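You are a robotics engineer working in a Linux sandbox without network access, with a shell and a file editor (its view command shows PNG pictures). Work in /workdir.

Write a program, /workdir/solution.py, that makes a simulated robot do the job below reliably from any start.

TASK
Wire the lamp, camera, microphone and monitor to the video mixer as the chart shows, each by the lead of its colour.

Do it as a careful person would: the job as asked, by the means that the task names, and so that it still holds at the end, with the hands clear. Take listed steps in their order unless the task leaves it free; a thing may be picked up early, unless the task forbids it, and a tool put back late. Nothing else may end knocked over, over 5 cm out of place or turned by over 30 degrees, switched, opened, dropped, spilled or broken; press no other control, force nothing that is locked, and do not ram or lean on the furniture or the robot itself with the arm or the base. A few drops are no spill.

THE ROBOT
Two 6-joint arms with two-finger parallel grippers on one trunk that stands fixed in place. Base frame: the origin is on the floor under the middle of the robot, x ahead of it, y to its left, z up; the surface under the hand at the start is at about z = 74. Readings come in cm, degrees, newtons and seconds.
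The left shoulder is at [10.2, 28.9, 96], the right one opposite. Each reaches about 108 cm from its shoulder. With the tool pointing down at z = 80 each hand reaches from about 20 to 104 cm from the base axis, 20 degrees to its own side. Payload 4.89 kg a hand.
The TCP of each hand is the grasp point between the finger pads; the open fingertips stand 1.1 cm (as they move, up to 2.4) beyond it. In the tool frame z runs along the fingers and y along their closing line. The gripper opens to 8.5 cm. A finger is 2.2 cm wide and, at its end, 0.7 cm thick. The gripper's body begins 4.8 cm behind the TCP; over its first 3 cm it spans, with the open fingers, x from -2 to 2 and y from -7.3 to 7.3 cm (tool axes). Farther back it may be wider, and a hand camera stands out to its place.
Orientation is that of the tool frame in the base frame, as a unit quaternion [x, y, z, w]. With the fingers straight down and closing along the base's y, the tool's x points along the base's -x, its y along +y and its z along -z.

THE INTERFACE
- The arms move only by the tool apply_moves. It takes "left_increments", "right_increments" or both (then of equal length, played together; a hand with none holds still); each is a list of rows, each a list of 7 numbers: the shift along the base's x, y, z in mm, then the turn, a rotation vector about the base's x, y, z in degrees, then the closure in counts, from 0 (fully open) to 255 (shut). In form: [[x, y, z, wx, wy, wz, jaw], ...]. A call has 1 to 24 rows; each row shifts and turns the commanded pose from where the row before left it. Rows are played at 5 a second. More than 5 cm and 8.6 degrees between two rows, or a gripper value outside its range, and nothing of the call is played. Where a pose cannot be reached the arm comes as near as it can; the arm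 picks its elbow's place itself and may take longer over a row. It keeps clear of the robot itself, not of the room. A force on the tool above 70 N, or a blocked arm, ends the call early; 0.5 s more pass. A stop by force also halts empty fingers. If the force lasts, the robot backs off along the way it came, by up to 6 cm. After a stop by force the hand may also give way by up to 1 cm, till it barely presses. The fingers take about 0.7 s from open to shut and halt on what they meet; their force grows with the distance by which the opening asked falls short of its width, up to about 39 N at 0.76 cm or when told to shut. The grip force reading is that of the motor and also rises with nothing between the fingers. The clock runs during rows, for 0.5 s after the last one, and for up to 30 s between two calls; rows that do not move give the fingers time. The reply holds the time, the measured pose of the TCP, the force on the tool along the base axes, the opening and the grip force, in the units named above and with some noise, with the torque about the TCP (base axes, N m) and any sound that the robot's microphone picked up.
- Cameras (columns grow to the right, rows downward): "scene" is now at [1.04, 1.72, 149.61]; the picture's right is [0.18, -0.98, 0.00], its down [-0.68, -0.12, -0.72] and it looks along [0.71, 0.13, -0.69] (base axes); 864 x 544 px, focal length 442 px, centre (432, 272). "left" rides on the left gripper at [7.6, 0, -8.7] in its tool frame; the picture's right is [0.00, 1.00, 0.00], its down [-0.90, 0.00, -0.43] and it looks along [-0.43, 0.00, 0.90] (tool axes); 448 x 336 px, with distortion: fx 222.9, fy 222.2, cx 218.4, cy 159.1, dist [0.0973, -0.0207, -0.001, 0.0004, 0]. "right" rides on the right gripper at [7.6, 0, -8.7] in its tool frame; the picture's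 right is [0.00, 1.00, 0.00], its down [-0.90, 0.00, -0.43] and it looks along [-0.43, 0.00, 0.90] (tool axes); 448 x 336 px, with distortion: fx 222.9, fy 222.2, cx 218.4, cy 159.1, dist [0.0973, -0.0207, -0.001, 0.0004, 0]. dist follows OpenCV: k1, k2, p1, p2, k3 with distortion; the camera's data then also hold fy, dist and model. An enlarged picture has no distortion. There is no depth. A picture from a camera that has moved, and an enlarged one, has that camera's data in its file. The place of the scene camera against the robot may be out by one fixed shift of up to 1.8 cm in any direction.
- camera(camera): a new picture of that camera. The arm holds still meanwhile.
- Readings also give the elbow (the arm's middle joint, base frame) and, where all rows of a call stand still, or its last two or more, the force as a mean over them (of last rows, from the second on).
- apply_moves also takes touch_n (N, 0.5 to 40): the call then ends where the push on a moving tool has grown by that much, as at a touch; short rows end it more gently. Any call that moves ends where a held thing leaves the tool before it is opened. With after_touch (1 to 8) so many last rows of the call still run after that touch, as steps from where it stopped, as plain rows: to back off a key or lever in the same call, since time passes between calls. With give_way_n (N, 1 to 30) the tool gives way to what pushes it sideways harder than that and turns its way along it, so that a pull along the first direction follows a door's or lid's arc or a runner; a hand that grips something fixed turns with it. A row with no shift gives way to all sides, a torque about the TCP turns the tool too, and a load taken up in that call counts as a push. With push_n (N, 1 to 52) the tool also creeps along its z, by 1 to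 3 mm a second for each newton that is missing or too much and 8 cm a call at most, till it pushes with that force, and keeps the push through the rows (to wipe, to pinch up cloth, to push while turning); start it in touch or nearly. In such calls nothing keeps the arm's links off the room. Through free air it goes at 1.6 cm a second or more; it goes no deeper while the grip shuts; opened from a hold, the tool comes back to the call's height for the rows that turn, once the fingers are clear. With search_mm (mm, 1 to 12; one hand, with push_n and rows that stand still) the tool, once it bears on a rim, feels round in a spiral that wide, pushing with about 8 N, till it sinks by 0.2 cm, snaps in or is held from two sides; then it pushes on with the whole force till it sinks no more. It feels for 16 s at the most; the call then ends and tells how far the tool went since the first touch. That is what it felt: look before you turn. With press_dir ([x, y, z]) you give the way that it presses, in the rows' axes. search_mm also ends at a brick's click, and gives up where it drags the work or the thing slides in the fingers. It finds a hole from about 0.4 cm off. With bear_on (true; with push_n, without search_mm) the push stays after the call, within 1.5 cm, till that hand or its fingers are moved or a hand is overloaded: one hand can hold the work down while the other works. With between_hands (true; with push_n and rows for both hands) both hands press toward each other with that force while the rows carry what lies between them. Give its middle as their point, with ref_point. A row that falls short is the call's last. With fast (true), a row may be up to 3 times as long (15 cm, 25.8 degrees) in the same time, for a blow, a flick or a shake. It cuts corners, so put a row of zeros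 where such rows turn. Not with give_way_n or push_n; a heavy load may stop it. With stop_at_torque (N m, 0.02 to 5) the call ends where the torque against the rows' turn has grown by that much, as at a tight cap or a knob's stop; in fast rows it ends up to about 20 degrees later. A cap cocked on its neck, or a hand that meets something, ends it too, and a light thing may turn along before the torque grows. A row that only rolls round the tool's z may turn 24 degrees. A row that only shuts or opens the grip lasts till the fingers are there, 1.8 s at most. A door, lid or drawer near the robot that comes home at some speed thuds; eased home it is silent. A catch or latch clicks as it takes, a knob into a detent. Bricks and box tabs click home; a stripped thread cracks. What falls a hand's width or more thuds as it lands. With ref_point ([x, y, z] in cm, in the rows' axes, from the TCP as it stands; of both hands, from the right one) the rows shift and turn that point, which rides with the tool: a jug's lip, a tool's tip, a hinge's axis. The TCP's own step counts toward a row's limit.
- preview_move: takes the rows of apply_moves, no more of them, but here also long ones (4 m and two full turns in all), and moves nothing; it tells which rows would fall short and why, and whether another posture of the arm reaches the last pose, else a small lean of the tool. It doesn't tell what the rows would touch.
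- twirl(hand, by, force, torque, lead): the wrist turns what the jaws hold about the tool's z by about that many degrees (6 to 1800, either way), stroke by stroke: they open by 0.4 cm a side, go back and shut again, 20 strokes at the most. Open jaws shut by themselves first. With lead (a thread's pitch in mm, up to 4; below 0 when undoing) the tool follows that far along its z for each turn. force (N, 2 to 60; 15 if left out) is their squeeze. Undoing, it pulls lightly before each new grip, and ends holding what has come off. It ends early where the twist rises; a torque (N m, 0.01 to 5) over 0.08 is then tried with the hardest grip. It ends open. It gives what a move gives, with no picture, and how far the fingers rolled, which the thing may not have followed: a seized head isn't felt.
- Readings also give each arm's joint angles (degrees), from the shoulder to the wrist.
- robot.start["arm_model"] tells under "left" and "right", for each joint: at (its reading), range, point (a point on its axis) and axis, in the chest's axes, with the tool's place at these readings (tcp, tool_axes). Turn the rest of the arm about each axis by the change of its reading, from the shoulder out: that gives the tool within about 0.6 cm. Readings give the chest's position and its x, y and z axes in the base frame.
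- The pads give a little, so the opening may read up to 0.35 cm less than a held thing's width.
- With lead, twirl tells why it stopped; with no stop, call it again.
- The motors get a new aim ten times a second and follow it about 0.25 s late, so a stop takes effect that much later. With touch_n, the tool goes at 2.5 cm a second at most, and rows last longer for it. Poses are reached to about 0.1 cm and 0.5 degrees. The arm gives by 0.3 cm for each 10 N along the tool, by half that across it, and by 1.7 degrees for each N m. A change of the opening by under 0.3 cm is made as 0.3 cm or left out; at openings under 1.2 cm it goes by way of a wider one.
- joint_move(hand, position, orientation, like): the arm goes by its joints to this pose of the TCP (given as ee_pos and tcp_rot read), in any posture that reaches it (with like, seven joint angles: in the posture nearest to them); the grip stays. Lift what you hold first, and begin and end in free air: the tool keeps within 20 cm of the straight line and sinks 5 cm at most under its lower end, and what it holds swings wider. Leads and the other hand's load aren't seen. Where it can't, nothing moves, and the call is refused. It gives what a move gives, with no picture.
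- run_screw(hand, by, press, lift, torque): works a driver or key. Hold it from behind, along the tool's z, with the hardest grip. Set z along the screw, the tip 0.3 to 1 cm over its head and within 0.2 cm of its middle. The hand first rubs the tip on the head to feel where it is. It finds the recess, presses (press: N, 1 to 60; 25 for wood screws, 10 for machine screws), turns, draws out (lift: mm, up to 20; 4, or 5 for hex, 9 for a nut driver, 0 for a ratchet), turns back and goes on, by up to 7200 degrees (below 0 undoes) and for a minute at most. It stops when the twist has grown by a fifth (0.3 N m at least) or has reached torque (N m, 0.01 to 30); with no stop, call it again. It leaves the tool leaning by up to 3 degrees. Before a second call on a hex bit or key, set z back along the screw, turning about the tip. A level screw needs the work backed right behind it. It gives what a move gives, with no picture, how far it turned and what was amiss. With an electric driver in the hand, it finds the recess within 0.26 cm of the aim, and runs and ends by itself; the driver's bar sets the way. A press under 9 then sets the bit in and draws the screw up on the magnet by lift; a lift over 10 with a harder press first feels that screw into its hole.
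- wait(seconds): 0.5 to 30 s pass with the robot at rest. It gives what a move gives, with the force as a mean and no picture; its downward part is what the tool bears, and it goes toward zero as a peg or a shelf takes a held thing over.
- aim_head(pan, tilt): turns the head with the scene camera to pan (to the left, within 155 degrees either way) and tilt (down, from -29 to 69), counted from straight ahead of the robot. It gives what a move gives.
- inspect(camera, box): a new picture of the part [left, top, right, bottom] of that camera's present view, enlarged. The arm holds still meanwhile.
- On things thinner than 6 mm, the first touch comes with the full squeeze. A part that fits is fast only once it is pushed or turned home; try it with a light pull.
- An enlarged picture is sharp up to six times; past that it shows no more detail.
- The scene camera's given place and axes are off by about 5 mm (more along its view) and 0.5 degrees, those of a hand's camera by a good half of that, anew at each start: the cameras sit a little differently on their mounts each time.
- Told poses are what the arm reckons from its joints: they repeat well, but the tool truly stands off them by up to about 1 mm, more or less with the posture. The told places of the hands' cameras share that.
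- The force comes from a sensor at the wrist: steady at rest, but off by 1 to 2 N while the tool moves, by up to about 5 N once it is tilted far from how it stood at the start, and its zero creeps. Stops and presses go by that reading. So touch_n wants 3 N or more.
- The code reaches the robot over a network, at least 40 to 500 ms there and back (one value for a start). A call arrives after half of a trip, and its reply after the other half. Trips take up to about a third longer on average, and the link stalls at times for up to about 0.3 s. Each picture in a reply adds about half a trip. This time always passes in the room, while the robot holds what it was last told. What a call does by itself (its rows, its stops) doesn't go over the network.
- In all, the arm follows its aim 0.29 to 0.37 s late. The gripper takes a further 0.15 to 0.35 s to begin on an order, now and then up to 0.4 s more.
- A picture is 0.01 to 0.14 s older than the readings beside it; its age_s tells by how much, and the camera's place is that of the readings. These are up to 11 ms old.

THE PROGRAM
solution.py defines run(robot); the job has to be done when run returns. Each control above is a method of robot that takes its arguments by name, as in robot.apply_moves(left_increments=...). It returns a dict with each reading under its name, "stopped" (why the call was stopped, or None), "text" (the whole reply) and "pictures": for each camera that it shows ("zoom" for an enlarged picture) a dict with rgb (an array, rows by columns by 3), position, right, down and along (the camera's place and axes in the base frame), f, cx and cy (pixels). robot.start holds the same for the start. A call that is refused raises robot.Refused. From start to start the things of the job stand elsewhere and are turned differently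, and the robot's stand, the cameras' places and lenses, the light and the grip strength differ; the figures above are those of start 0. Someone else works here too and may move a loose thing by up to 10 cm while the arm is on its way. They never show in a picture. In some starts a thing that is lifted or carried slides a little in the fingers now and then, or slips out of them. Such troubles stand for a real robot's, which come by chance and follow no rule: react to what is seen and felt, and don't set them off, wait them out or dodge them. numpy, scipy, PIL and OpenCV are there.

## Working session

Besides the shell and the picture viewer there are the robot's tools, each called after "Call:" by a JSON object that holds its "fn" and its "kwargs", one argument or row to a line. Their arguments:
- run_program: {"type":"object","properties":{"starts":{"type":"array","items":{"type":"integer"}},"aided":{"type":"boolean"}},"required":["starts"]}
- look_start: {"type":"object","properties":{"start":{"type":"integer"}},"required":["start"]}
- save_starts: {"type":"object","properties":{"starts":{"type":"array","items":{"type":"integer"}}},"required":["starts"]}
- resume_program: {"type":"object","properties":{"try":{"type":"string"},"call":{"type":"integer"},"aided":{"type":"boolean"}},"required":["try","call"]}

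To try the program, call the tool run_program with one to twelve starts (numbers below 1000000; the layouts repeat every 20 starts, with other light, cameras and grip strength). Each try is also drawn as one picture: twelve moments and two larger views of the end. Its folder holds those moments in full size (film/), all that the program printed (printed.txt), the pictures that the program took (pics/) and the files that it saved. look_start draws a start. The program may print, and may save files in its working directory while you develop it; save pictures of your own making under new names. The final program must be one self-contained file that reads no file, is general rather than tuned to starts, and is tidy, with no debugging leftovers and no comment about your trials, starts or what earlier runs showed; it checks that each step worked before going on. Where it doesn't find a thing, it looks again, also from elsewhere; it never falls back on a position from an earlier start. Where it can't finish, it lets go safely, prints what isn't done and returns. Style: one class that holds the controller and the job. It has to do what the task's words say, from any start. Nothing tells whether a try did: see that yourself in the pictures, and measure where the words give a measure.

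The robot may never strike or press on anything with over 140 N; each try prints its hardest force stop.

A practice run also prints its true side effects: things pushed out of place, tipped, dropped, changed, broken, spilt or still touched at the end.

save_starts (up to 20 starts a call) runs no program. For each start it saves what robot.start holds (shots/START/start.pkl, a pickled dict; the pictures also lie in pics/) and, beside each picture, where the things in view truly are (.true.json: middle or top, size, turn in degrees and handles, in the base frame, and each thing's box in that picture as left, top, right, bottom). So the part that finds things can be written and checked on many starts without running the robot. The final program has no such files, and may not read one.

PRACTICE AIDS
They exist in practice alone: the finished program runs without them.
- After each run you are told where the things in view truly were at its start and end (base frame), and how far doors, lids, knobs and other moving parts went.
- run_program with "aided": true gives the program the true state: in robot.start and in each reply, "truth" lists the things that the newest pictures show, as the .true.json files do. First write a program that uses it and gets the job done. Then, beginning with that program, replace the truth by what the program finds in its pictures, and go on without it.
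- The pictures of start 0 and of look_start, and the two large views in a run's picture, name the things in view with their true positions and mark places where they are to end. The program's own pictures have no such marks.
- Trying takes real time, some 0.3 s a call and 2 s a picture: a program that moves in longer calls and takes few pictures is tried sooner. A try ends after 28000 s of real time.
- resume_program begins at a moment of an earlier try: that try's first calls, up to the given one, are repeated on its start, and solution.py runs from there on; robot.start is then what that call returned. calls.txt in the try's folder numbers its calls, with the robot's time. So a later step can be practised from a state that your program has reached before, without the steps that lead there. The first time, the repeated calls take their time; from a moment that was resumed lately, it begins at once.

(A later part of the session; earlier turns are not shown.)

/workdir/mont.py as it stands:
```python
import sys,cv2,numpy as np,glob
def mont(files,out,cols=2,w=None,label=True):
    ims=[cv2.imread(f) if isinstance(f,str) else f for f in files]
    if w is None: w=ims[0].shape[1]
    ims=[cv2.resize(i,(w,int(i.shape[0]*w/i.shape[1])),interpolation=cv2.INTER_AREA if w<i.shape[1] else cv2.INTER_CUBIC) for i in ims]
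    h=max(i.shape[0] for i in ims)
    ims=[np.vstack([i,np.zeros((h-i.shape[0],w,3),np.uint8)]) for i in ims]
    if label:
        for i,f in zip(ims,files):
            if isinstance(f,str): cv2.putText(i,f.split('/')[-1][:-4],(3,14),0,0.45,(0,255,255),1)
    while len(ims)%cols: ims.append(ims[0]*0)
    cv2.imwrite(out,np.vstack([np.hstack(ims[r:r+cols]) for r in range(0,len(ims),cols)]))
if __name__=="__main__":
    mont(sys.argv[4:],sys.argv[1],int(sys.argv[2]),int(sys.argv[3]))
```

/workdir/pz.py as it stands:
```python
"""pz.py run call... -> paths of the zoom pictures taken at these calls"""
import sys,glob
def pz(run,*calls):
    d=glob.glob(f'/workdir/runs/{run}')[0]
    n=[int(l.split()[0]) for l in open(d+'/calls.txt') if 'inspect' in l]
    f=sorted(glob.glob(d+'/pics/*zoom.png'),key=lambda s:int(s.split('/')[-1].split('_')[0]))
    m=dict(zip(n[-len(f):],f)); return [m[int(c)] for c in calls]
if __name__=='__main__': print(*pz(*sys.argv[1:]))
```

```bash
cd /workdir && cat src/b_plates.py; cat dev.py; cat st.py; cat plan.py; ls runs | tail -12; ls runs/025_start366 | head -50
```

```text
# ---------------------------------------------------------------- pictures

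def make_view(picture, position, axes):
    """A picture with the camera's place and its right, down and along axes as rows."""
    lens = np.array([[picture["f"], 0, picture["cx"]],
                     [0, picture.get("fy") or picture["f"], picture["cy"]], [0, 0, 1]])
    rgb = np.asarray(picture["rgb"], np.float32)
    return Record(rgb=rgb, white=np.sqrt(rgb.min(axis=2)), position=np.asarray(position, float),
                  axes=np.asarray(axes, float), matrix=lens @ np.asarray(axes, float), f=picture["f"])


def told_axes(picture):
    return Rotation.from_matrix([picture["right"], picture["down"], picture["along"]]).as_matrix()


def project(view, points):
    seen = (np.asarray(points) - view.position) @ view.matrix.T
    return seen[..., :2] / seen[..., 2:]


def reframed(view, origin, axes):
    """A view as given in another frame."""
    return Record(rgb=view.rgb, position=(view.position - origin) @ axes, matrix=view.matrix @ axes)


def cropped(view, point, half):
    """The part of a view within half pixels of point."""
    left, top = np.clip(project(view, point) - half, 0, np.subtract(view.white.shape[::-1], 2 * half)).astype(int)
    part = np.s_[top:top + 2 * half, left:left + 2 * half]
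    matrix = np.array([[1, 0, -left], [0, 1, -top], [0, 0, 1]]) @ view.matrix
    return Record(rgb=view.rgb[part], white=view.white[part], position=view.position, matrix=matrix, f=view.f)


def disc(size):
    return cv2.getStructuringElement(cv2.MORPH_ELLIPSE, (size, size))


def sample(image, pixels):
    return ndimage.map_coordinates(image, [pixels[..., 1], pixels[..., 0]], order=1, mode="nearest")


def slide_to_height(view, point, height):
    """Where the camera's ray through point meets the given height."""
    ray = point - view.position
    return view.position + ray * (height - view.position[2]) / ray[2]


def rectify(view, image, corner, right, down, size, cell, border=cv2.BORDER_REPLICATE):
    """The image as it would lie on a plane, in cells counted from corner."""
    mapping = view.matrix @ np.column_stack([right * cell, down * cell, corner - view.position])
    shrink = view.f * cell / length(corner - view.position)
    if shrink > 1.5:
        image = cv2.GaussianBlur(image, (0, 0), 0.35 * shrink)
    return cv2.warpPerspective(image, mapping, tuple(int(n) for n in size),
                               flags=cv2.INTER_LINEAR | cv2.WARP_INVERSE_MAP, borderMode=border)


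# ---------------------------------------------------------------- printed faces
# A face carries marks (shape, right, up, size) and has a pose (x, y, z, yaw).

def arc(first, last):
    return tuple(v for a in np.radians(np.linspace(first, last, 16))
                 for v in (39 + 27 * np.cos(a), 34.5 + 29 * np.sin(a)))


# Advance and strokes of bold capitals, in hundredths of the type size.
LETTERS = {
    "A": (72, (9, 6, 33, 63, 39, 63, 63, 6), (20, 23, 52, 23)),
    "C": (72, arc(32, 328)),
    "E": (67, (57, 63, 14, 63, 14, 6, 58, 6), (14, 35, 54, 35)),
    "H": (72, (14, 6, 14, 63), (58, 6, 58, 63), (14, 35, 58, 35)),
    "I": (28, (14, 6, 14, 63)),
    "L": (61, (14, 63, 14, 6, 53, 6)),
    "M": (83, (13, 6, 13, 63, 22, 63, 41.5, 6, 61, 63, 70, 63, 70, 6)),
    "N": (72, (13, 6, 13, 63, 18, 63, 54, 6, 59, 6, 59, 63)),
    "O": (78, arc(0, 360)),
    "P": (67, (14, 6, 14, 63, 42, 63, 52, 58, 56, 47, 52, 35, 42, 30, 14, 30)),
    "R": (72, (14, 6, 14, 63, 46, 63, 56, 58, 59, 48, 55, 37, 45, 32, 14, 32), (43, 32, 61, 6)),
    "S": (67, (54, 53, 46, 62, 33, 64, 19, 61, 13, 51, 19, 41, 48, 30, 56, 20, 50, 9, 34, 5, 19, 8, 10, 18)),
    "T": (61, (6, 63, 55, 63), (30.5, 63, 30.5, 6)),
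}


def label(word, right, up, size, widest):
    """The mark for a word, set smaller where it would grow wider than widest."""
    return word, right, up, min(size, 100 * widest / sum(LETTERS[c][0] for c in word))


def strokes(shape, right, up, size):
    """The lines of a mark as (points, thickness); thickness 0 fills them."""
    square = np.array([(-1, -1), (1, -1), (1, 1), (-1, 1), (-1, -1)]) / 2
    if shape == "block":
        lines = [(square * size, 0)]
    elif shape == "slot":
        lines = [(square * size, 0.07)]
    elif shape == "ring":
        lines = [(np.array([heading(a)[:2] for a in range(0, 361, 20)]) * size / 2, 0.07)]
    else:
        lines, pen = [], -sum(LETTERS[c][0] for c in shape) / 2
        for advance, *paths in (LETTERS[c] for c in shape):
            lines += [((np.reshape(p, (-1, 2)) + (pen, -34.5)) * size / 100, 0.13 * size) for p in paths]
            pen += advance
    return [(points + (right, up), thickness) for points, thickness in lines]


def band_pass(image):
    return cv2.GaussianBlur(image, (0, 0), 0.9) - cv2.GaussianBlur(image, (0, 0), 3.5)


@lru_cache(maxsize=None)
def stencil(marks, cell):
    """How the marks should look in cells of this size, and the (right, up) of the first cell."""
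    lines = [line for mark in marks for line in strokes(*mark)]
    points = np.vstack([p for p, _ in lines])
    low, high = points.min(axis=0) - 0.45, points.max(axis=0) + 0.45
    columns, rows = np.ceil((high - low) / cell).astype(int)
    fine = 8
    canvas = np.zeros((rows * fine, columns * fine), np.uint8)
    for points, thickness in lines:
        pixels = (points - (low[0], high[1])) * (1, -1) * fine / cell + (fine - 1) / 2
        pixels = [np.round(pixels * 16).astype(np.int32)]
        if thickness:
            cv2.polylines(canvas, pixels, False, 255, max(1, round(thickness * fine / cell)), shift=4)
        else:
            cv2.fillPoly(canvas, pixels, 255, shift=4)
    pattern = band_pass(cv2.resize(canvas, (columns, rows), interpolation=cv2.INTER_AREA).astype(np.float32))
    return pattern - pattern.mean(), (low[0], high[1])


def face_axes(face, pose):
    """The right and up directions on a face."""
    turn = about_z(pose[3])
    return -turn[:, 1], turn @ about_y(-face.slope)[:, 0]


def match_marks(view, face, marks, pose, cell, reach=0.0):
    """Slides the marks in their plane by up to reach: the best likeness and the face's origin there."""
    pattern, (left, top) = stencil(marks, cell)
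    right, up = face_axes(face, pose)
    extra = int(reach / cell)
    corner = pose[:3] + right * (left - extra * cell) + up * (top + extra * cell)
    seen = rectify(view, view.white, corner, right, -up, np.add(pattern.shape[::-1], 2 * extra), cell)
    seen = band_pass(seen) * face.ink
    seen /= np.sqrt(cv2.GaussianBlur(seen * seen, (0, 0), 5) + 0.15 ** 2)
    energy = cv2.boxFilter(seen * seen, -1, pattern.shape[::-1], anchor=(0, 0), normalize=False)
    likeness = cv2.matchTemplate(seen, pattern / np.linalg.norm(pattern), cv2.TM_CCORR)
    likeness /= np.sqrt(np.maximum(energy[:2 * extra + 1, :2 * extra + 1], 0.02 * pattern.size))
    _, best, _, (column, row) = cv2.minMaxLoc(likeness)
    return best, pose[:3] + (right * (column - extra) - up * (row - extra)) * cell


def fit_face(views, face, marks, pose, cell, free=(1, 1, 0, 1)):
    """Refines a face's pose; free scales the steps across, toward the camera, along its ray and in yaw."""
    ray = unit(pose[:3] - views[0].position)
    steps = np.array([[*heading(pose[3] + 90) * cell, 0], [*heading(pose[3]) * cell, 0],
                      [*ray * 3 * cell, 0], [0, 0, 0, 1.5]])
    steps = np.array([step * k for step, k in zip(steps, free) if k])
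    return climb(lambda p: np.mean([match_marks(v, face, marks, p, cell)[0] for v in views]), pose, steps)


def find_face(views, face, marks, guesses, cell, reach, possible=lambda place: True):
    """Looks for a face around each guessed pose: the best pose and its likeness."""
    found = []
    for view, guess in product(views, guesses):
        margin = reach * view.f / length(guess[:3] - view.position) / 2
        pixel = project(view, guess[:3])
        if np.all(pixel > -margin) and np.all(pixel < np.add(view.white.shape[::-1], margin)):
            likeness, place = match_marks(view, face, marks, guess, cell, reach)
            place = slide_to_height(view, place, guess[2])
            if possible(place):
                found.append((likeness, view, np.append(place, guess[3])))
    distinct = []
    for _, view, pose in sorted(found, key=lambda f: -f[0]):
        if len(distinct) < 6 and sum(length(pose[:3] - other[:3]) < 2 for _, other in distinct) < 2:
            distinct.append((view, pose))
    fits = [fit_face([view], face, marks, pose, cell) for view, pose in distinct]
    return max(fits, key=lambda f: f[1], default=(None, 0.0))




import pickle, traceback, time, os
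np.set_printoptions(precision=2, suppress=True, linewidth=250)
class Proxy:
    def __init__(s, r, n): s.r, s.n, s.start, s.Refused, s.pics = r, n, r.start, r.Refused, 0
    def __getattr__(s, k):
        def f(**a):
            s.n += 1
            if k in ('inspect', 'camera'): s.pics += 1
            return getattr(s.r, k)(**a)
        return f
def fmt(a):
    if isinstance(a, (float, np.floating)): return f'{a:.2f}'
    if isinstance(a, Record): return '<' + ' '.join(fmt(v) for v in vars(a).values()) + '>'
    if isinstance(a, Grip): return '<' + ' '.join(map(fmt, a)) + '>'
    if isinstance(a, (list, tuple)): return '(' + ', '.join(map(fmt, a)) + ')'
    if isinstance(a, np.ndarray): return '[' + ' '.join(f'{v:.2f}'.rstrip('0').rstrip('.') for v in a.ravel()) + ']'
    return str(a)
class Dev(Wiring):
    def note(s, *a):
        with open('log.txt', 'a') as f: print(s.robot.n, f"t{s.reading['time_s']:.0f}", *map(fmt, a), file=f)
    def move(s, hand, *p, **o):
        k = len(s.sounds)
        try: return super().move(hand, *p, **o)
        finally:
            m, a = s.measured(hand); c, ca = s.aim[hand][:3], tool_axes(s.aim[hand])
            extra = [l for l in s.reading['text'].splitlines() if not l.startswith(('left', 'right', 'time', 'chest', 'head'))]
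            with open('moves.txt', 'a') as f: print(s.robot.n, hand[0], fmt(s.aim[hand].round(1)), 'dev', fmt(m - c), fmt(Rotation.from_matrix(a @ ca.T).as_rotvec(degrees=True).round(1)), 'F', fmt(s.force(hand).round()), *extra, file=f)
            for x in s.sounds[k:]:
                if 'snap' not in x: s.note('SOUND', hand, x, s.aim[hand])
    def dump(w, views):
        im = np.max([w.from_above(v, v.rgb) for v in views], axis=0); im[w.room == 0] *= .7
        im = np.ascontiguousarray(np.clip(im, 0, 255).astype(np.uint8)[..., ::-1])
        for l in w.leads.values():
            for p in l.plugs: cv2.arrowedLine(im, tuple(w.cells(p).astype(int)), tuple(w.cells(p[:3] + heading(p[3]) * 5).astype(int)), (0, 0, 0), 2, tipLength=.3)
            for q in (l.vanishing if l.pinned_by else ()): cv2.circle(im, tuple(w.cells(q).astype(int)), 12, (255, 0, 255), 2)
        c, r = w.cells(w.poses['MIXER']).astype(int)
        im = im[max(0, r - 120):r + 330, max(0, c - 430):c + 400].copy()
        cv2.putText(im, str(w.robot.n), (5, 30), 0, 1, (255, 255, 255), 2); cv2.imwrite(f'sv_{w.robot.n:04d}.jpg', im)
    def checkpoint(s):
        d = {k: v for k, v in vars(s).items() if k not in ('robot', 'things', 'leads', 'room', 'get_bearings')}
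        d['reading'] = {k: v for k, v in s.reading.items() if k != 'pictures'}
        d['cameras'] = {k: Record(**{**vars(v), 'rgb': None, 'white': np.zeros(v.white.shape, bool)}) for k, v in s.cameras.items()}
        pickle.dump(d, open(f'state_{s.robot.n:04d}.pkl', 'wb'))
        if STOP and s.robot.n > STOP: raise RuntimeError('dev stop')
def run(robot):
    if STATE:
        w = Dev.__new__(Dev); vars(w).update(pickle.loads(__import__('zlib').decompress(STATE))); w.robot = Proxy(robot, CALL)
        w.things = {t.word: t for t in (CHART, MIXER, *DEVICES)}; w.get_bearings = lambda: 0; w.leads = {}; w.room = None
    else: w = Dev(Proxy(robot, 0))
    try: w.run()
    except Exception: print(traceback.format_exc()[-900:])
import sys,glob,re
for d in sorted(glob.glob('runs/'+sys.argv[1])):
    print('==',d[5:]); row=None
    for l in list(open(d+'/log.txt'))+['0 0 STEP']:
        w=l.split(); A=re.findall(r'\[([^\]]*)\]',l)
        if w[2]=='STEP':
            if row and (len(sys.argv)<3 or not row.endswith('| 0,0,0+')): print(row)
            row=f'{w[0]} {w[4][:3]} {w[5][0]}' if len(w)>3 and w[3]=='connect' else None
        elif row is None: pass
        elif w[2]=='pick': row+=f' {w[4][1]}{w[6]} prop[{A[1]}] {w[-1]}'
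        elif w[2]=='slide': row+=f' sl[{" ".join(A[0].split()[0:3:2])}]'
        elif w[2]=='socket': row+=f' so[{A[0]}] |'
        elif w[2]=='try': row+=' '+','.join(x.replace('.00','') for x in w[3:]).replace('-0','0')
        elif w[2]=='snap': row+='+'
        elif w[2]=='miss': row+='('+[x for x in w if ':' in x][-1].split(':')[0].replace('0.','.')+')'
from lib import *
from pz import pz
import sys
exec(open('dev.py').read().split('class Dev')[0])
def load(run,call=None,quiet=True):
    d=glob.glob(f'runs/{run}')[0]; f=sorted(glob.glob(d+'/state*'))[0] if call is None else f'{d}/state_{int(call):04d}.pkl'; call=int(f[-8:-4])
    w=Wiring.__new__(Wiring); w.unpinned=set(); w.awkward=set(); w.shifts=Counter(); w.freeings=Counter(); vars(w).update(pickle.load(open(f,'rb'))); w.things={t.word:t for t in (CHART,MIXER,*DEVICES)}
    n=[int(l.split()[0]) for l in open(d+'/calls.txt') if 'inspect' in l and int(l.split()[0])>call][:2]
    w.views=[V(f) for f in pz(run,*n)]; T=Rotation.from_rotvec(w.scene_error[3:],degrees=True).as_matrix()
    for v in w.views: v.position=v.position+w.scene_error[:3]; v.axes=v.axes@T; v.matrix=v.matrix@T
    it=iter(w.views); w.look=lambda *a:next(it); w.park=lambda:0; w.dump=lambda v:0; w.aim=dict(PARKED)
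    w.note=lambda *a:quiet or print(*map(fmt,a)); w.survey(); return w
if __name__=='__main__':
    for a in sys.argv[1:]:
        w=load(*a.split(':')); t=time.time(); s=w.next_step()
        print(a,round(time.time()-t,1),s and s.func.__name__,s and fmt(s.args),[(k[:3],np.round(l.uncovered).tolist(),[int(w.crowded(k,p)) for p in l.plugs]) for k,l in w.leads.items() if 0],[(k[:3],l.pinned_by) for k,l in w.leads.items() if l.pinned_by])
024_start352
024_start357
025_start362
025_start365
025_start366
025_start371
025_start372
025_start373
025_start375
025_start376
025_start378
025_start379
calls.txt
film
film.png
log.txt
moves.txt
pics
printed.txt
solution.py
state_0030.pkl
state_0058.pkl
state_0085.pkl
state_0095.pkl
state_0124.pkl
state_0140.pkl
state_0166.pkl
state_0182.pkl
state_0208.pkl
state_0234.pkl
state_0262.pkl
sv_0032.jpg
sv_0062.jpg
sv_0088.jpg
sv_0099.jpg
sv_0127.jpg
sv_0143.jpg
sv_0169.jpg
sv_0185.jpg
sv_0211.jpg
sv_0237.jpg
sv_0265.jpg
```

```bash
cd /workdir && cd runs/025_start366 && grep -E "STEP|TROUBLE|SOUND|lead|pulled" log.txt | cut -c1-220 | head -50; cd ../..; python mont.py my/a.png 2 800 runs/025_start366/sv_0032.jpg runs/025_start366/sv_0062.jpg runs/025_start366/sv_0088.jpg runs/025_start366/sv_0099.jpg
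```

```text
32 t64 lead LAMP ([66.48 15.86 74.63 177.8 0], [67.18 29.83 74.63 177.55 0]) (2.72, 22.27) ()
32 t64 lead CAMERA ([65.9 24.36 74.63 147.1 0], [58.24 12.64 74.63 147.05 0]) (40.96, 40.96) ()
32 t64 lead MIC ([64.78 -2.01 74.63 177.55 0], [65.43 11.98 74.63 177.17 0]) (5.24, 4.14) (MIXER)
32 t64 lead MONITOR ([62.91 -31.25 74.63 196.65 0], [58.88 -17.88 74.63 196.81 0]) (38.23, 38.23) ()
32 t64 STEP free MIC [65.43 11.98 74.63 177.17 0] <left True -20 0.20 0 0> ((MIXER, 0, 20))
50 t113 pulled True [-0.9 0 0.4] [48.61 11.98 77.26 0 20 0]
62 t136 lead LAMP ([67.18 29.83 74.63 177.39 0], [66.48 15.84 74.63 177.87 0]) (24.21, 0.65) ()
62 t136 lead CAMERA ([65.76 24.26 74.63 496.05 0], [46.91 11.44 74.63 168.94 0]) (37.73, 37.73) ()
62 t136 lead MIC ([53.95 11.88 74.63 188.85 0], [64.42 -2.17 74.63 209.17 0]) (8.89, 16.50) ()
62 t136 lead MONITOR ([62.91 -31.25 74.63 196.68 0], [58.88 -17.88 74.63 196.83 0]) (38.21, 38.21) ()
62 t136 STEP connect MONITOR False [62.91 -31.25 74.63 196.68 0] <right False 20 0.15 0 0>
88 t181 lead LAMP ([67.17 29.84 74.63 177.6 0], [66.47 15.85 74.63 177.86 0]) (24.41, 0.65) ()
88 t181 lead CAMERA ([65.75 24.27 74.63 496.08 0], [46.9 11.45 74.63 168.99 0]) (37.55, 37.55) ()
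88 t181 lead MIC ([53.95 11.89 74.63 188.86 0], [64.42 -2.17 74.63 209.02 0]) (8.79, 16.50) ()
88 t181 lead MONITOR ([58.63 -17.52 74.63 216.47 0]) (39.11) ()
88 t181 STEP connect CAMERA False [46.9 11.45 74.63 168.99 0] <left False 20 0.15 0 0>
95 t199 TROUBLE the blue plug does not show clearly
99 t207 lead LAMP ([67.19 29.84 74.63 177.36 0], [66.47 15.85 74.63 177.68 0]) (24.47, 0.73) ()
99 t207 lead CAMERA ([65.76 24.27 74.63 496.04 0], [46.88 11.45 74.63 168.84 0]) (37.65, 37.65) ()
99 t207 lead MIC ([53.95 11.88 74.63 189.11 0], [64.42 -2.17 74.63 209.1 0]) (8.79, 16.42) ()
99 t207 lead MONITOR ([58.64 -17.51 74.63 216.33 0]) (38.99) ()
99 t207 STEP connect MIC False [64.42 -2.17 74.63 209.1 0] <right False 20 0.15 0 0>
127 t255 lead LAMP ([67.18 29.84 74.63 177.34 0], [66.47 15.86 74.63 177.53 0]) (24.41, 0.49) ()
127 t255 lead CAMERA ([65.75 24.27 74.63 135.78 0], [46.84 11.46 74.63 168.78 0]) (37.67, 37.67) ()
127 t255 lead MIC ([53.33 12.07 74.63 184.12 0]) (7.96) ()
127 t255 lead MONITOR ([58.64 -17.52 74.63 216.39 0]) (39.11) ()
127 t255 STEP shift LAMP [67.18 29.84 74.63 177.34 0] <left True 0 0.20 0 0> [56.18 29.84 77.63 0 -0 0]
143 t286 lead LAMP ([66.42 15.65 74.63 189.59 0], [56.23 29.73 74.63 170.41 0]) (0.17, 21.67) ()
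143 t286 lead CAMERA ([65.69 24.26 74.63 493.49 0], [46.9 11.45 74.63 168.77 0]) (37.89, 37.89) ()
143 t286 lead MIC ([53.34 12.07 74.63 184.12 0]) (7.98) ()
143 t286 lead MONITOR ([58.64 -17.51 74.63 216.32 0]) (39.09) ()
143 t286 STEP connect LAMP False [56.23 29.73 74.63 170.41 0] <left False 20 0.15 0 0>
169 t331 lead LAMP ([65.05 14.36 74.63 173.52 0]) (0.29) ()
169 t331 lead CAMERA ([65.52 23.92 74.63 119.14 0], [46.91 11.45 74.63 168.82 0]) (38.57, 38.57) ()
169 t331 lead MIC ([53.35 12.06 74.63 184.01 0]) (8.36) ()
169 t331 lead MONITOR ([58.64 -17.52 74.63 216.38 0]) (39.31) ()
169 t331 STEP shift CAMERA [65.52 23.92 74.63 119.14 0] <left True 0 0.50 0 0> [54.52 23.92 77.93 0 -0 0]
185 t361 lead LAMP ([63.09 14.75 74.63 166.7 0]) (34.19) ()
185 t361 lead CAMERA () () ()
185 t361 lead MIC ([53.09 14.73 74.63 157.91 0]) (35.93) ()
185 t361 lead MONITOR ([58.64 -17.52 74.63 216.39 0]) (39.07) ()
185 t361 STEP connect LAMP True [63.09 14.75 74.63 166.7 0] <left True 34 0.15 0 0>
186 t367 SOUND left heard: thud, thud, thud [72.15 5.02 91.83 1.25 15 0]
211 t402 lead LAMP () () ()
211 t402 lead CAMERA () () ()
211 t402 lead MIC ([53.1 14.74 74.63 157.65 0]) (35.79) ()
211 t402 lead MONITOR ([58.63 -17.52 74.63 216.41 0]) (39.05) ()
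211 t402 STEP connect MONITOR True [58.63 -17.52 74.63 216.41 0] <right True 34 0.15 0 0>
237 t444 lead LAMP () () ()
237 t444 lead CAMERA () () ()
```

View /workdir/my/a.png

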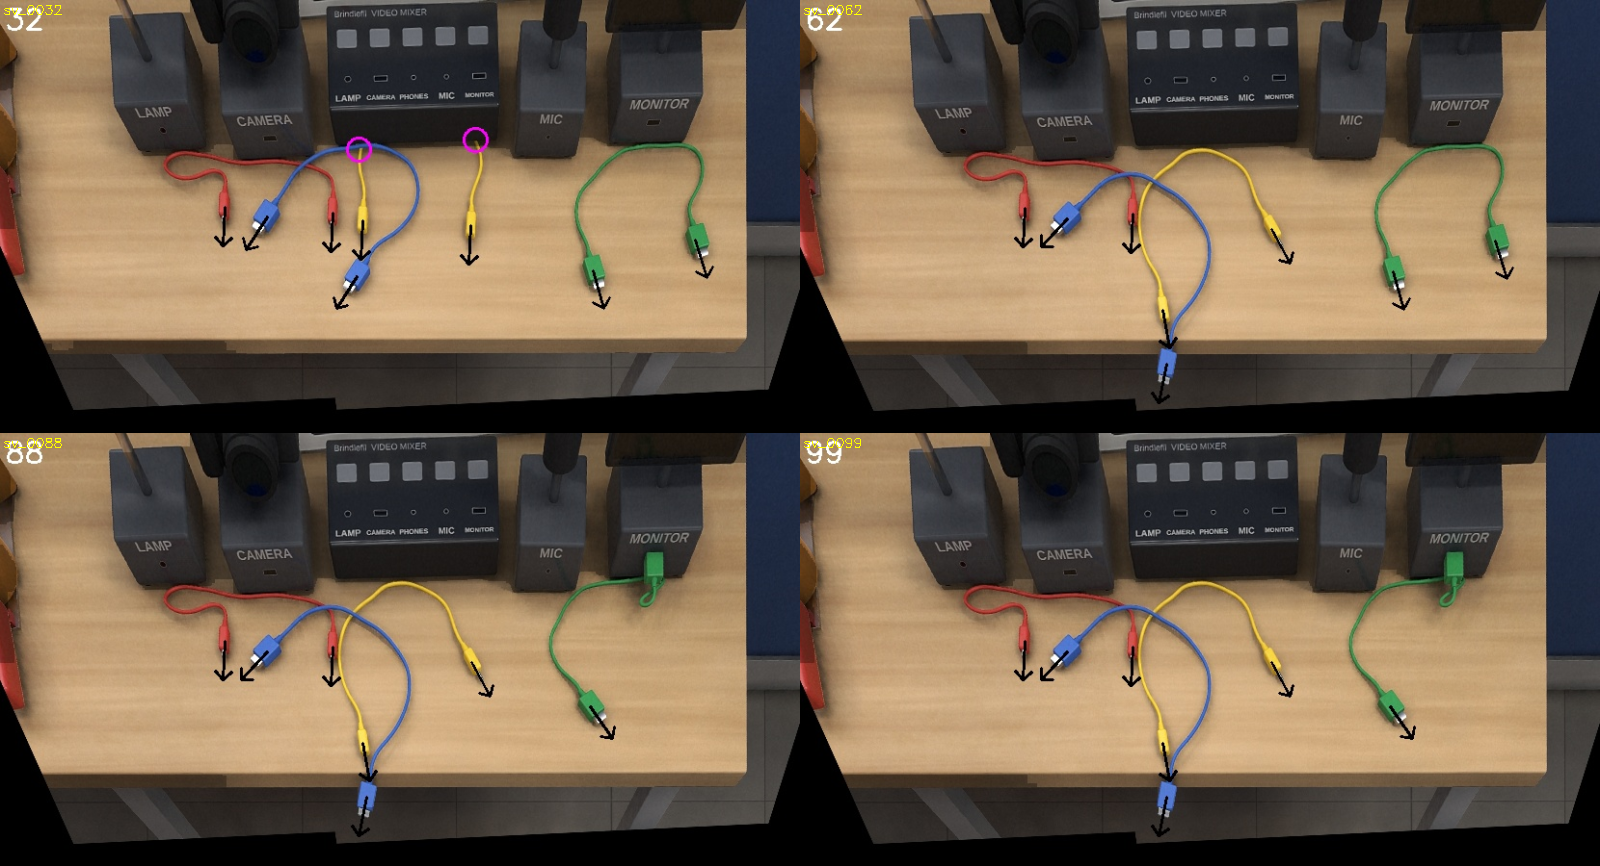

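```bash
cd /workdir && cd runs/025_start376 && grep -nE "SOUND|seated" log.txt | cut -c1-200; grep -A9 "STEP connect MIC True" log.txt | cut -c1-260; grep -iE "yellow|mixer" printed.txt | cut -c1-300; ls; cd ..; grep -h "snap" 025_*/log.txt | cut -c1-230 | awk '{print $1,$2,$(NF-9),$(NF-8),$(NF-7),$(NF-6),$(NF-5),$(NF-4),$(NF-3)}' | head -0
```

```text
250 t460 STEP connect MIC True [65.08 13.5 74.65 148.91 0] <left True 34 0.15 0 0>
252 t468 sight MIXER [85.1 5.67 78.85 -2.14] [0.02 0.01 0 0.02] 0.68
256 t473 pick MIC <left True 34 0.15 0 0> [0.16 0.13 0 -0.71 0] propped [0.01 0 -0.15 -0.11 -0.53] 0.45
260 t478 held 1.21 [0.04 -0.03 0 0 0] 0.35 [-0.14 0 2.54] [0.5 -0.1 -0.2]
262 t483 slide [-0.02 0 0 0 0] 0.19
263 t483 socket MIC True [0.12 -0.04 0] 0.53
264 t485 try 0 0 0.00
273 t495 snap 0.41:2 0.49:4 0.82:3 0.87:6 0.91:8 0.99:11 1.08:13 1.21:13 1.34:15 [-1.9 1 14.9] [-0.09 0.06 0]
279 t505 lead LAMP () () ()
279 t505 weak plug CAMERA [76.02 25.93 74.65 156.37 0] 0.20
calls.txt
film
film.png
log.txt
moves.txt
pics
printed.txt
solution.py
state_0030.pkl
state_0057.pkl
state_0085.pkl
state_0113.pkl
state_0122.pkl
state_0148.pkl
state_0164.pkl
state_0191.pkl
state_0220.pkl
state_0247.pkl
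state_0276.pkl
state_0302.pkl
sv_0032.jpg
sv_0061.jpg
sv_0088.jpg
sv_0116.jpg
sv_0125.jpg
sv_0151.jpg
sv_0167.jpg
sv_0194.jpg
sv_0223.jpg
sv_0250.jpg
sv_0279.jpg
sv_0305.jpg
```

```bash
cd /workdir && cat runs/025_start376/printed.txt | cut -c1-300; grep -E "^(27[0-7]) " runs/025_start376/moves.txt | cut -c1-220; for d in runs/025_*; do awk '/STEP connect/{k=$5" "$6} / snap /{ if (k=="MIC True") print FILENAME, $0}' $d/log.txt | cut -c10-250; done; python - <<'E'
from pz import pz
print(pz('025_start376',304,305))
E
```

```text
LAMP lead: the red plug does not show clearly
All four leads are plugged in.
270 l [82.7 1.7 81.5 -2.1 55.8 0] dev [-0.02 -0.03 0.61] [-0.1 -1 -0.1] F [0 -1 12]
271 l [82.7 1.8 81.3 -2.1 55.8 0] dev [-0.03 -0.05 0.74] [-0.2 -1.3 -0] F [2 -1 14]
272 l [82.7 1.8 81 -2.1 55.8 0] dev [0.01 -0.03 0.83] [-0.1 -1.1 -0.1] F [1 -1 14]
273 l [82.7 1.8 80.8 -2.1 55.8 0] dev [0.01 -0.06 0.92] [-0.1 -1.3 -0.1] F [0 -1 16] heard: snap
274 l [82.7 1.8 81.2 -2.1 55.8 0] dev [0.03 -0.05 0.54] [-0.3 -1 -0.3] F [2 -3 11]
275 l [82.7 1.8 81.2 -2.1 55.8 0] dev [0.02 -0.05 0.53] [-0.2 -1.1 -0.2] F [2 -2 1]
276 l [78.6 1.9 84 -2.1 55.8 0] dev [-0.05 0.1 -0.58] [0.4 1.1 -0.3] F [2 -2 -0]
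277 l [38 58 103 0 0 0] dev [0.01 -0.04 0.06] [0 0 0.2] F [1 -1 0]
start362/log.txt 244 t450 snap 0.37:4 0.50:5 0.78:3 0.83:6 0.90:8 0.97:10 1.04:14 1.45:11 [0 1.6 10.7] [0.07 0.07 0]
start365/log.txt 270 t557 snap 0.31:3 0.44:5 0.77:4 0.80:6 0.89:8 0.96:12 1.03:14 1.44:11 [0.7 -1 10.6] [-0.01 -0.04 0]
start366/log.txt 259 t478 snap 0.34:2 0.51:5 0.76:3 0.79:7 0.84:10 0.93:12 1.03:14 1.46:11 [-0.6 1 10.9] [-0.03 -0.09 0]
start371/log.txt 294 t532 snap 0.30:4 0.42:5 0.71:5 0.76:7 0.84:9 0.92:12 1.34:10 [-1.9 0 9.6] [-0.01 0.04 0]
start372/log.txt 278 t560 snap 0.25:3 0.39:5 0.75:4 0.84:7 0.90:9 0.96:12 1.05:14 1.42:11 [1.9 -1.3 10.7] [-0 -0.13 0]
start373/log.txt 250 t507 snap 0.35:3 0.44:5 0.75:4 0.85:7 0.88:9 0.98:12 1.02:14 1.42:12 [-0.2 -0.5 11.8] [0.02 0.01 0]
start375/log.txt 404 t730 snap 0.35:4 0.48:6 0.78:4 0.82:7 0.90:9 0.95:11 1.02:14 1.42:12 [-0.2 -0.9 11.5] [0.08 -0.03 0]
start376/log.txt 273 t495 snap 0.41:2 0.49:4 0.82:3 0.87:6 0.91:8 0.99:11 1.08:13 1.21:13 1.34:15 [-1.9 1 14.9] [-0.09 0.06 0]
start378/log.txt 450 t749 snap 0.37:4 0.47:5 0.75:4 0.86:7 0.90:10 0.99:13 1.04:14 1.44:12 [1 -0.7 11.5] [-0.01 -0.05 0]
start379/log.txt 252 t418 snap 0.31:3 0.38:7 0.48:7 0.69:6 0.70:10 0.73:14 0.79:15 0.88:18 0.95:22 1.06:23 1.40:20 [-1.3 -1 20.5] [-0.19 -0.04 0]
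['/workdir/runs/025_start376/pics/345_zoom.png', '/workdir/runs/025_start376/pics/346_zoom.png']
```

View /workdir/runs/025_start376/film.png

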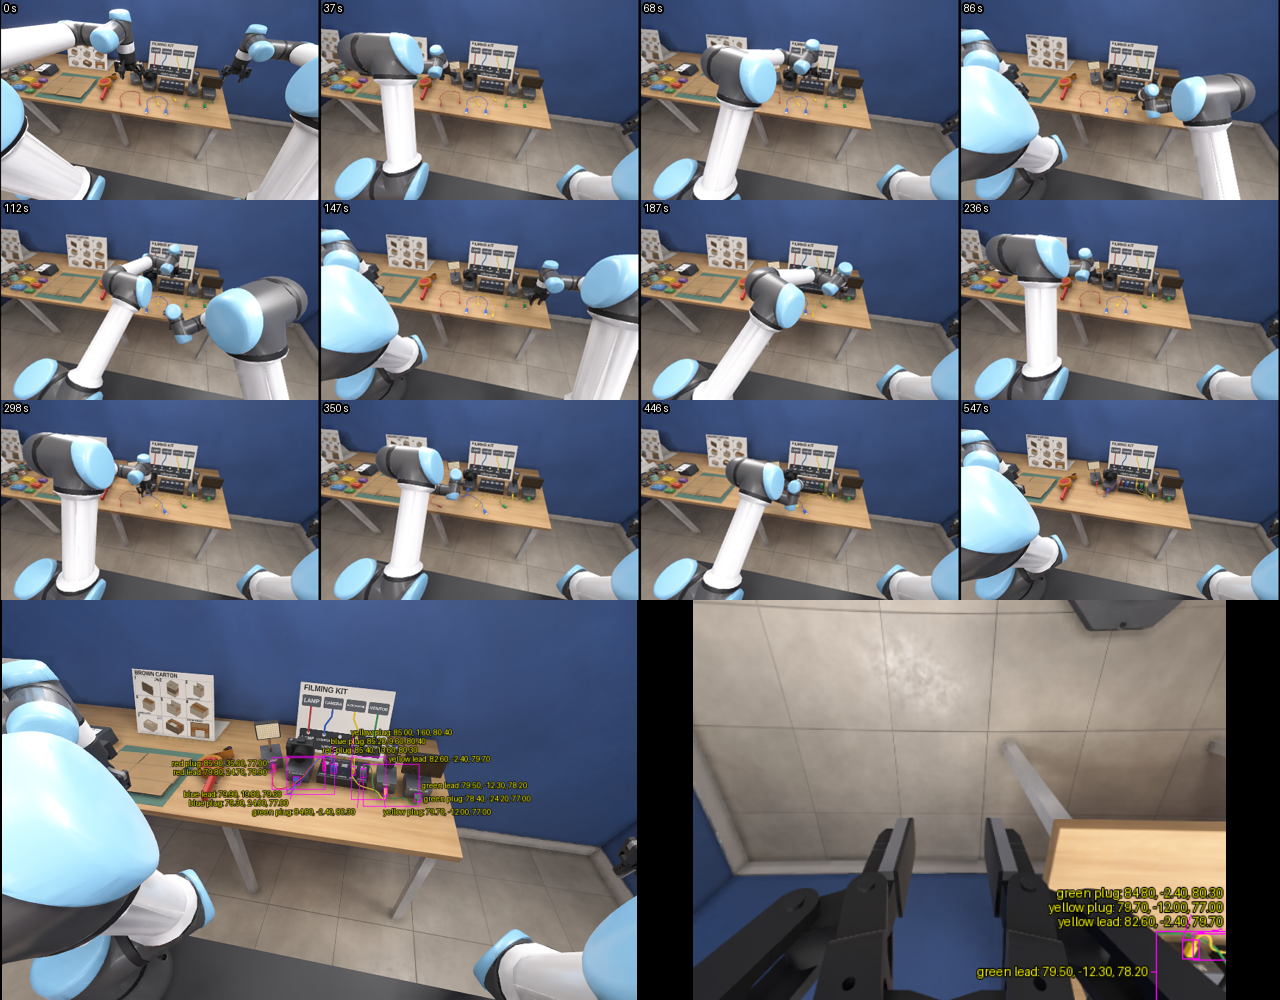

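```bash
cd /workdir && cat > solution.py <<'E'
def run(robot):
    def go(dz):
        r = robot.apply_moves(left_increments=[[0,0,dz,0,0,0,255]])
        print(dz, r['left_ee_pos'][2], r['left_force'], [l for l in r['text'].splitlines() if l.startswith('heard')])
    go(0)
    for k in range(5): go(-2.2)
    for k in range(4): go(3)
    for k in range(12): go(1.5)
E
```

```text
(no output)
```

Call:
{"fn": "resume_program", "kwargs": {
  "try": "025_start376",
  "call": 273
}}

```text
start 376: the program ran to its end; ended at 517 s after 22 calls; force stops 0; side effects: fk yellow lead b is still touched; picture: runs/026_start376/film.png
truly, at the start (base frame, cm): red lead middle [73.2, 37.8, 74.3]; red plug middle [61.1, 40.6, 74.6], turned -69.0 degrees; red plug middle [66.2, 27.6, 74.6], turned -69.0 degrees; blue lead middle [70.8, 14.7, 74.3]; blue plug middle [59.9, 20.6, 74.6], turned -84.0 degrees; blue plug middle [61.4, 6.6, 74.6], turned -84.0 degrees; yellow lead middle [79.8, 12.4, 74.4]; yellow plug middle [74.3, 1.1, 74.6], turned -60.0 degrees; yellow plug middle [67.3, 13.2, 74.6], turned -61.0 degrees; green lead middle [77.7, -18.5, 74.3]; green plug middle [72.1, -21.5, 74.6], turned -81.0 degrees; green plug middle [70.0, -7.7, 74.6], turned -81.0 degrees; field monitor middle [85.4, -24.4, 83.0], turned -92.0 degrees; desk microphone middle [86.5, -12.0, 84.0], turned -90.0 degrees; video camera middle [87.0, 24.0, 82.0], turned -90.0 degrees
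truly, at the end (base frame, cm): red lead middle [79.8, 24.8, 78.9]; red plug middle [85.4, 13.6, 80.3], turned -91.0 degrees; red plug middle [85.9, 35.6, 77.0], turned 113.0 degrees; blue lead middle [73.4, 19.7, 74.7]; blue plug middle [79.3, 24.1, 77.0], turned 90.0 degrees; blue plug middle [62.5, 8.5, 74.6], turned -58.0 degrees; yellow lead middle [82.6, -2.3, 80.0]; yellow plug middle [79.7, -12.0, 77.0], turned 90.0 degrees; yellow plug middle [85.0, 1.6, 81.0], turned -92.0 degrees; green lead middle [79.5, -12.3, 78.2]; green plug middle [78.4, -24.2, 77.0], turned 88.0 degrees; green plug middle [84.8, -2.4, 80.3], turned -92.0 degrees; video mixer middle [88.0, 5.5, 76.4], turned -92.0 degrees; desk microphone middle [86.5, -12.0, 84.0], turned -90.0 degrees; video camera middle [87.0, 24.0, 82.0], turned -90.0 degrees; field monitor middle [85.4, -24.4, 83.0], turned -92.0 degrees
truly, parts that move: brown carton right bottom flap turns from 90 (shut) to 0 (open) degrees: -0 at the start, -0 to -0 on the way, -0 at the end
0 81.75 [1.0, -0.7, 16.5] []
-2.2 81.79 [0.6, -3.4, 21.6] []
-2.2 81.78 [0.5, -3.1, 25.5] []
-2.2 81.77 [-0.6, -0.9, 28.4] []
-2.2 81.73 [-0.2, -2.2, 31.9] []
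-2.2 81.61 [-1.3, -0.7, 33.5] []
3 81.62 [0.9, -2.5, 28.5] []
3 81.63 [1.0, -3.3, 24.2] []
3 81.7 [1.6, -3.7, 19.8] []
3 81.81 [0.4, -3.4, 16.6] []
1.5 81.81 [1.7, -4.1, 13.5] []
1.5 81.81 [4.2, -4.2, 11.6] []
1.5 81.82 [4.5, -4.4, 8.7] []
1.5 81.92 [4.6, -4.6, 8.0] []
1.5 81.98 [5.2, -4.3, 7.0] []
1.5 81.98 [5.5, -4.7, 4.4] []
1.5 81.99 [5.4, -4.9, 2.9] []
1.5 82.0 [5.9, -5.2, -0.6] []
1.5 82.0 [6.0, -5.7, -1.7] []
1.5 82.01 [6.2, -5.7, -3.5] []
1.5 82.36 [5.0, -5.1, -2.0] []
1.5 82.49 [4.7, -3.5, -2.4] []
```

```bash
cd /workdir && grep -B9 -A1 "^244 " runs/025_start362/log.txt | grep STEP | cut -c1-200;  grep -E "snap" runs/025_start362/moves.txt | cut -c1-150; cat > solution.py <<'E'
def run(robot):
    h = 'left' if abs(robot.start['left_force'][2])>5 else 'right'
    def go(dz):
        r = robot.apply_moves(**{h+'_increments':[[0,0,dz,0,0,0,255]]})
        print(dz, r[h+'_ee_pos'][2], r[h+'_force'], [l for l in r['text'].splitlines() if l.startswith('heard')])
    go(0)
    for k in range(2): go(-2.2)
    for k in range(3): go(3)
    for k in range(11): go(1.5)
E
```

```text
222 t415 STEP connect MIC True [70.26 11.48 74.55 207.81 0] <left True 34 0.15 0 0>
84 l [79.2 -6.9 79 1.3 12 0] dev [-0.17 -0.04 0.08] [-0 0.5 -0.1] F [-8 -1 3] heard: snap
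110 l [82.6 40.9 79 10 12 0] dev [-0.3 -0.06 0.05] [0.4 0.2 0.2] F [-10 1 2] heard: snap
134 r [79.2 -19 79 -0.3 12.1 0] dev [-0.21 0.05 0.1] [-0.1 0.2 -0.1] F [-8 -0 2] heard: snap
160 l [78.8 29.1 79 -0.1 19.9 0] dev [-0.1 -0.08 0.03] [0.4 0.4 0.3] F [-7 2 4] heard: snap
186 l [82.9 17.7 81.1 7 55.9 0] dev [0.12 0 0.55] [0.2 -0.3 -0.2] F [-2 4 12] heard: snap
216 r [85 1.7 80.8 7 55.9 0] dev [0 0.01 0.73] [0.2 -0.9 0] F [-8 -6 17] heard: snap
244 l [84.4 5.9 80.9 7 56.2 0] dev [0.05 -0.11 0.59] [0.3 -0.5 0.1] F [-1 5 12] heard: snap
270 l [83.2 13.7 81 7 56.1 0] dev [0.07 -0.01 0.58] [-0 -0.8 -0] F [-0 3 12] heard: snap
```

Call:
{"fn": "resume_program", "kwargs": {
  "try": "025_start362",
  "call": 244
}}

```text
start 362: the program ran to its end; ended at 468 s after 17 calls; force stops 0; side effects: fk yellow lead b is still touched; picture: runs/027_start362/film.png
truly, at the start (base frame, cm): red lead middle [75.5, 28.0, 74.4]; red plug middle [70.3, 34.2, 74.6], turned -119.0 degrees; red plug middle [63.5, 21.9, 74.6], turned -119.0 degrees; blue lead middle [71.7, 21.1, 74.3]; blue plug middle [62.3, 29.1, 74.6], turned -96.0 degrees; blue plug middle [60.9, 15.2, 74.6], turned -96.0 degrees; yellow lead middle [78.8, 1.6, 74.3]; yellow plug middle [70.5, -3.2, 74.6], turned -89.0 degrees; yellow plug middle [70.2, 10.8, 74.6], turned -89.0 degrees; green lead middle [82.6, -19.3, 74.3]; green plug middle [74.8, -28.9, 74.6], turned -74.0 degrees; green plug middle [70.8, -15.5, 74.6], turned -74.0 degrees; field monitor middle [86.4, -19.0, 83.1], turned -90.0 degrees; video camera middle [87.0, 29.0, 82.0], turned -90.0 degrees; desk microphone middle [86.5, -7.0, 84.0], turned -90.0 degrees; video lamp middle [89.7, 42.1, 84.2], turned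 -81.0 degrees
truly, at the end (base frame, cm): red lead middle [81.2, 28.2, 79.1]; red plug middle [82.7, 40.9, 77.0], turned 100.0 degrees; red plug middle [85.0, 17.8, 80.3], turned -83.0 degrees; blue lead middle [75.5, 28.5, 75.1]; blue plug middle [62.5, 29.3, 74.6], turned -83.0 degrees; blue plug middle [79.4, 29.0, 77.0], turned 90.0 degrees; yellow lead middle [83.8, 0.6, 81.8]; yellow plug middle [79.7, -7.0, 77.0], turned 90.0 degrees; yellow plug middle [86.5, 6.0, 81.5], turned -83.0 degrees; green lead middle [81.0, -6.4, 78.2]; green plug middle [79.5, -19.0, 76.9], turned 89.0 degrees; video mixer middle [88.8, 10.3, 76.4], turned -83.0 degrees; desk microphone middle [86.5, -7.0, 84.0], turned -90.0 degrees; video camera middle [87.0, 29.0, 82.0], turned -90.0 degrees; field monitor middle [86.5, -19.0, 83.0], turned -90.0 degrees; wiring chart middle [111.4, 1.2, 87.3], turned -89.0 degrees
0 81.53 [-0.9, 5.1, 12.3] []
-2.2 81.53 [-2.3, 5.6, 16.9] []
-2.2 81.52 [-2.6, 5.8, 20.4] []
3 81.53 [-1.8, 5.2, 15.2] []
3 81.54 [-1.5, 5.0, 9.8] []
3 81.55 [-1.0, 4.4, 4.7] []
1.5 81.56 [-0.6, 4.2, 3.6] []
1.5 81.56 [2.7, 3.4, 0.2] []
1.5 81.57 [2.8, 3.3, -1.7] []
1.5 81.58 [3.3, 3.2, -4.9] []
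1.5 81.64 [3.3, 3.0, -5.9] []
1.5 81.75 [3.2, 3.1, -6.2] []
1.5 81.92 [3.1, 3.2, -5.8] []
1.5 82.37 [1.2, 2.9, -0.8] []
1.5 82.47 [2.6, 2.7, -1.6] []
1.5 82.78 [-0.9, 3.6, 1.2] ['heard: pop']
1.5 83.01 [-1.0, 3.8, 0.9] []
```

```bash
cd /workdir && cat > solution.py <<'E'
def run(robot):
    h = 'left'
    def go(*row, **k):
        r = robot.apply_moves(**{h+'_increments':[[*row,255]]}, **k)
        print(row, r[h+'_ee_pos'], r[h+'_force'], r[h+'_torque'], [l for l in r['text'].splitlines() if l.startswith('heard')])
    robot.inspect(camera='left', box=[150,120,290,225])
    robot.inspect(camera='scene', box=[400,200,544,290])
    ref=[2.2,0,-2.9]
    for w in ((0,4,0),(0,-8,0),(0,4,0),(4,0,0),(-8,0,0),(4,0,0)):
        go(0,0,0,*w, ref_point=ref)
E
```

```text
(no output)
```

Call:
{"fn": "resume_program", "kwargs": {
  "try": "025_start376",
  "call": 273
}}

```text
start 376: the program ran to its end; ended at 501 s after 8 calls; force stops 0; side effects: fk yellow lead b is still touched; picture: runs/028_start376/film.png
truly, at the start (base frame, cm): red lead middle [73.2, 37.8, 74.3]; red plug middle [61.1, 40.6, 74.6], turned -69.0 degrees; red plug middle [66.2, 27.6, 74.6], turned -69.0 degrees; blue lead middle [70.8, 14.7, 74.3]; blue plug middle [59.9, 20.6, 74.6], turned -84.0 degrees; blue plug middle [61.4, 6.6, 74.6], turned -84.0 degrees; yellow lead middle [79.8, 12.4, 74.4]; yellow plug middle [74.3, 1.1, 74.6], turned -60.0 degrees; yellow plug middle [67.3, 13.2, 74.6], turned -61.0 degrees; green lead middle [77.7, -18.5, 74.3]; green plug middle [72.1, -21.5, 74.6], turned -81.0 degrees; green plug middle [70.0, -7.7, 74.6], turned -81.0 degrees; field monitor middle [85.4, -24.4, 83.0], turned -92.0 degrees; desk microphone middle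 [86.5, -12.0, 84.0], turned -90.0 degrees; video camera middle [87.0, 24.0, 82.0], turned -90.0 degrees
truly, at the end (base frame, cm): red lead middle [79.8, 24.8, 78.9]; red plug middle [85.4, 13.6, 80.3], turned -91.0 degrees; yellow lead middle [82.6, -2.4, 79.7]; yellow plug middle [79.7, -12.0, 77.0], turned 90.0 degrees; yellow plug middle [84.9, 1.6, 80.3], turned -92.0 degrees; green lead middle [79.6, -12.4, 78.2]; green plug middle [78.4, -24.2, 77.0], turned 88.0 degrees; green plug middle [84.8, -2.4, 80.3], turned -92.0 degrees; video mixer middle [88.0, 5.5, 76.4], turned -92.0 degrees; desk microphone middle [86.5, -12.0, 84.0], turned -90.0 degrees; video camera middle [87.0, 24.0, 82.0], turned -90.0 degrees; field monitor middle [85.4, -24.4, 83.0], turned -92.0 degrees; wiring chart middle [112.2, 9.4, 87.3], turned -93.0 degrees; video lamp middle [92.3, 38.4, 84.2], turned -67.0 degrees
(0, 0, 0, 0, 4, 0) [82.95, 1.71, 81.95] [2.0, -2.9, 16.4] [0.35, -0.29, 0.26] []
(0, 0, 0, 0, -8, 0) [82.5, 1.7, 81.67] [-0.3, -2.4, 18.3] [0.2, -0.04, 0.19] []
(0, 0, 0, 0, 4, 0) [82.71, 1.71, 81.81] [0.1, -1.0, 18.4] [0.21, -0.09, 0.18] []
(0, 0, 0, 4, 0, 0) [82.7, 1.46, 81.79] [2.7, -3.3, 18.6] [0.06, -0.17, 0.12] []
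(0, 0, 0, -8, 0, 0) [82.7, 1.94, 81.8] [0.8, -2.1, 18.2] [0.29, -0.19, 0.16] []
(0, 0, 0, 4, 0, 0) [82.71, 1.7, 81.81] [-0.2, -1.4, 18.5] [0.22, -0.2, 0.21] []
```

```bash
cd /workdir && python mont.py my/a.png 3 500 $(python pz.py 025_start376 260 262 263) $(ls runs/028_start376/pics/*zoom.png | tail -2)
```

```text
(no output)
```

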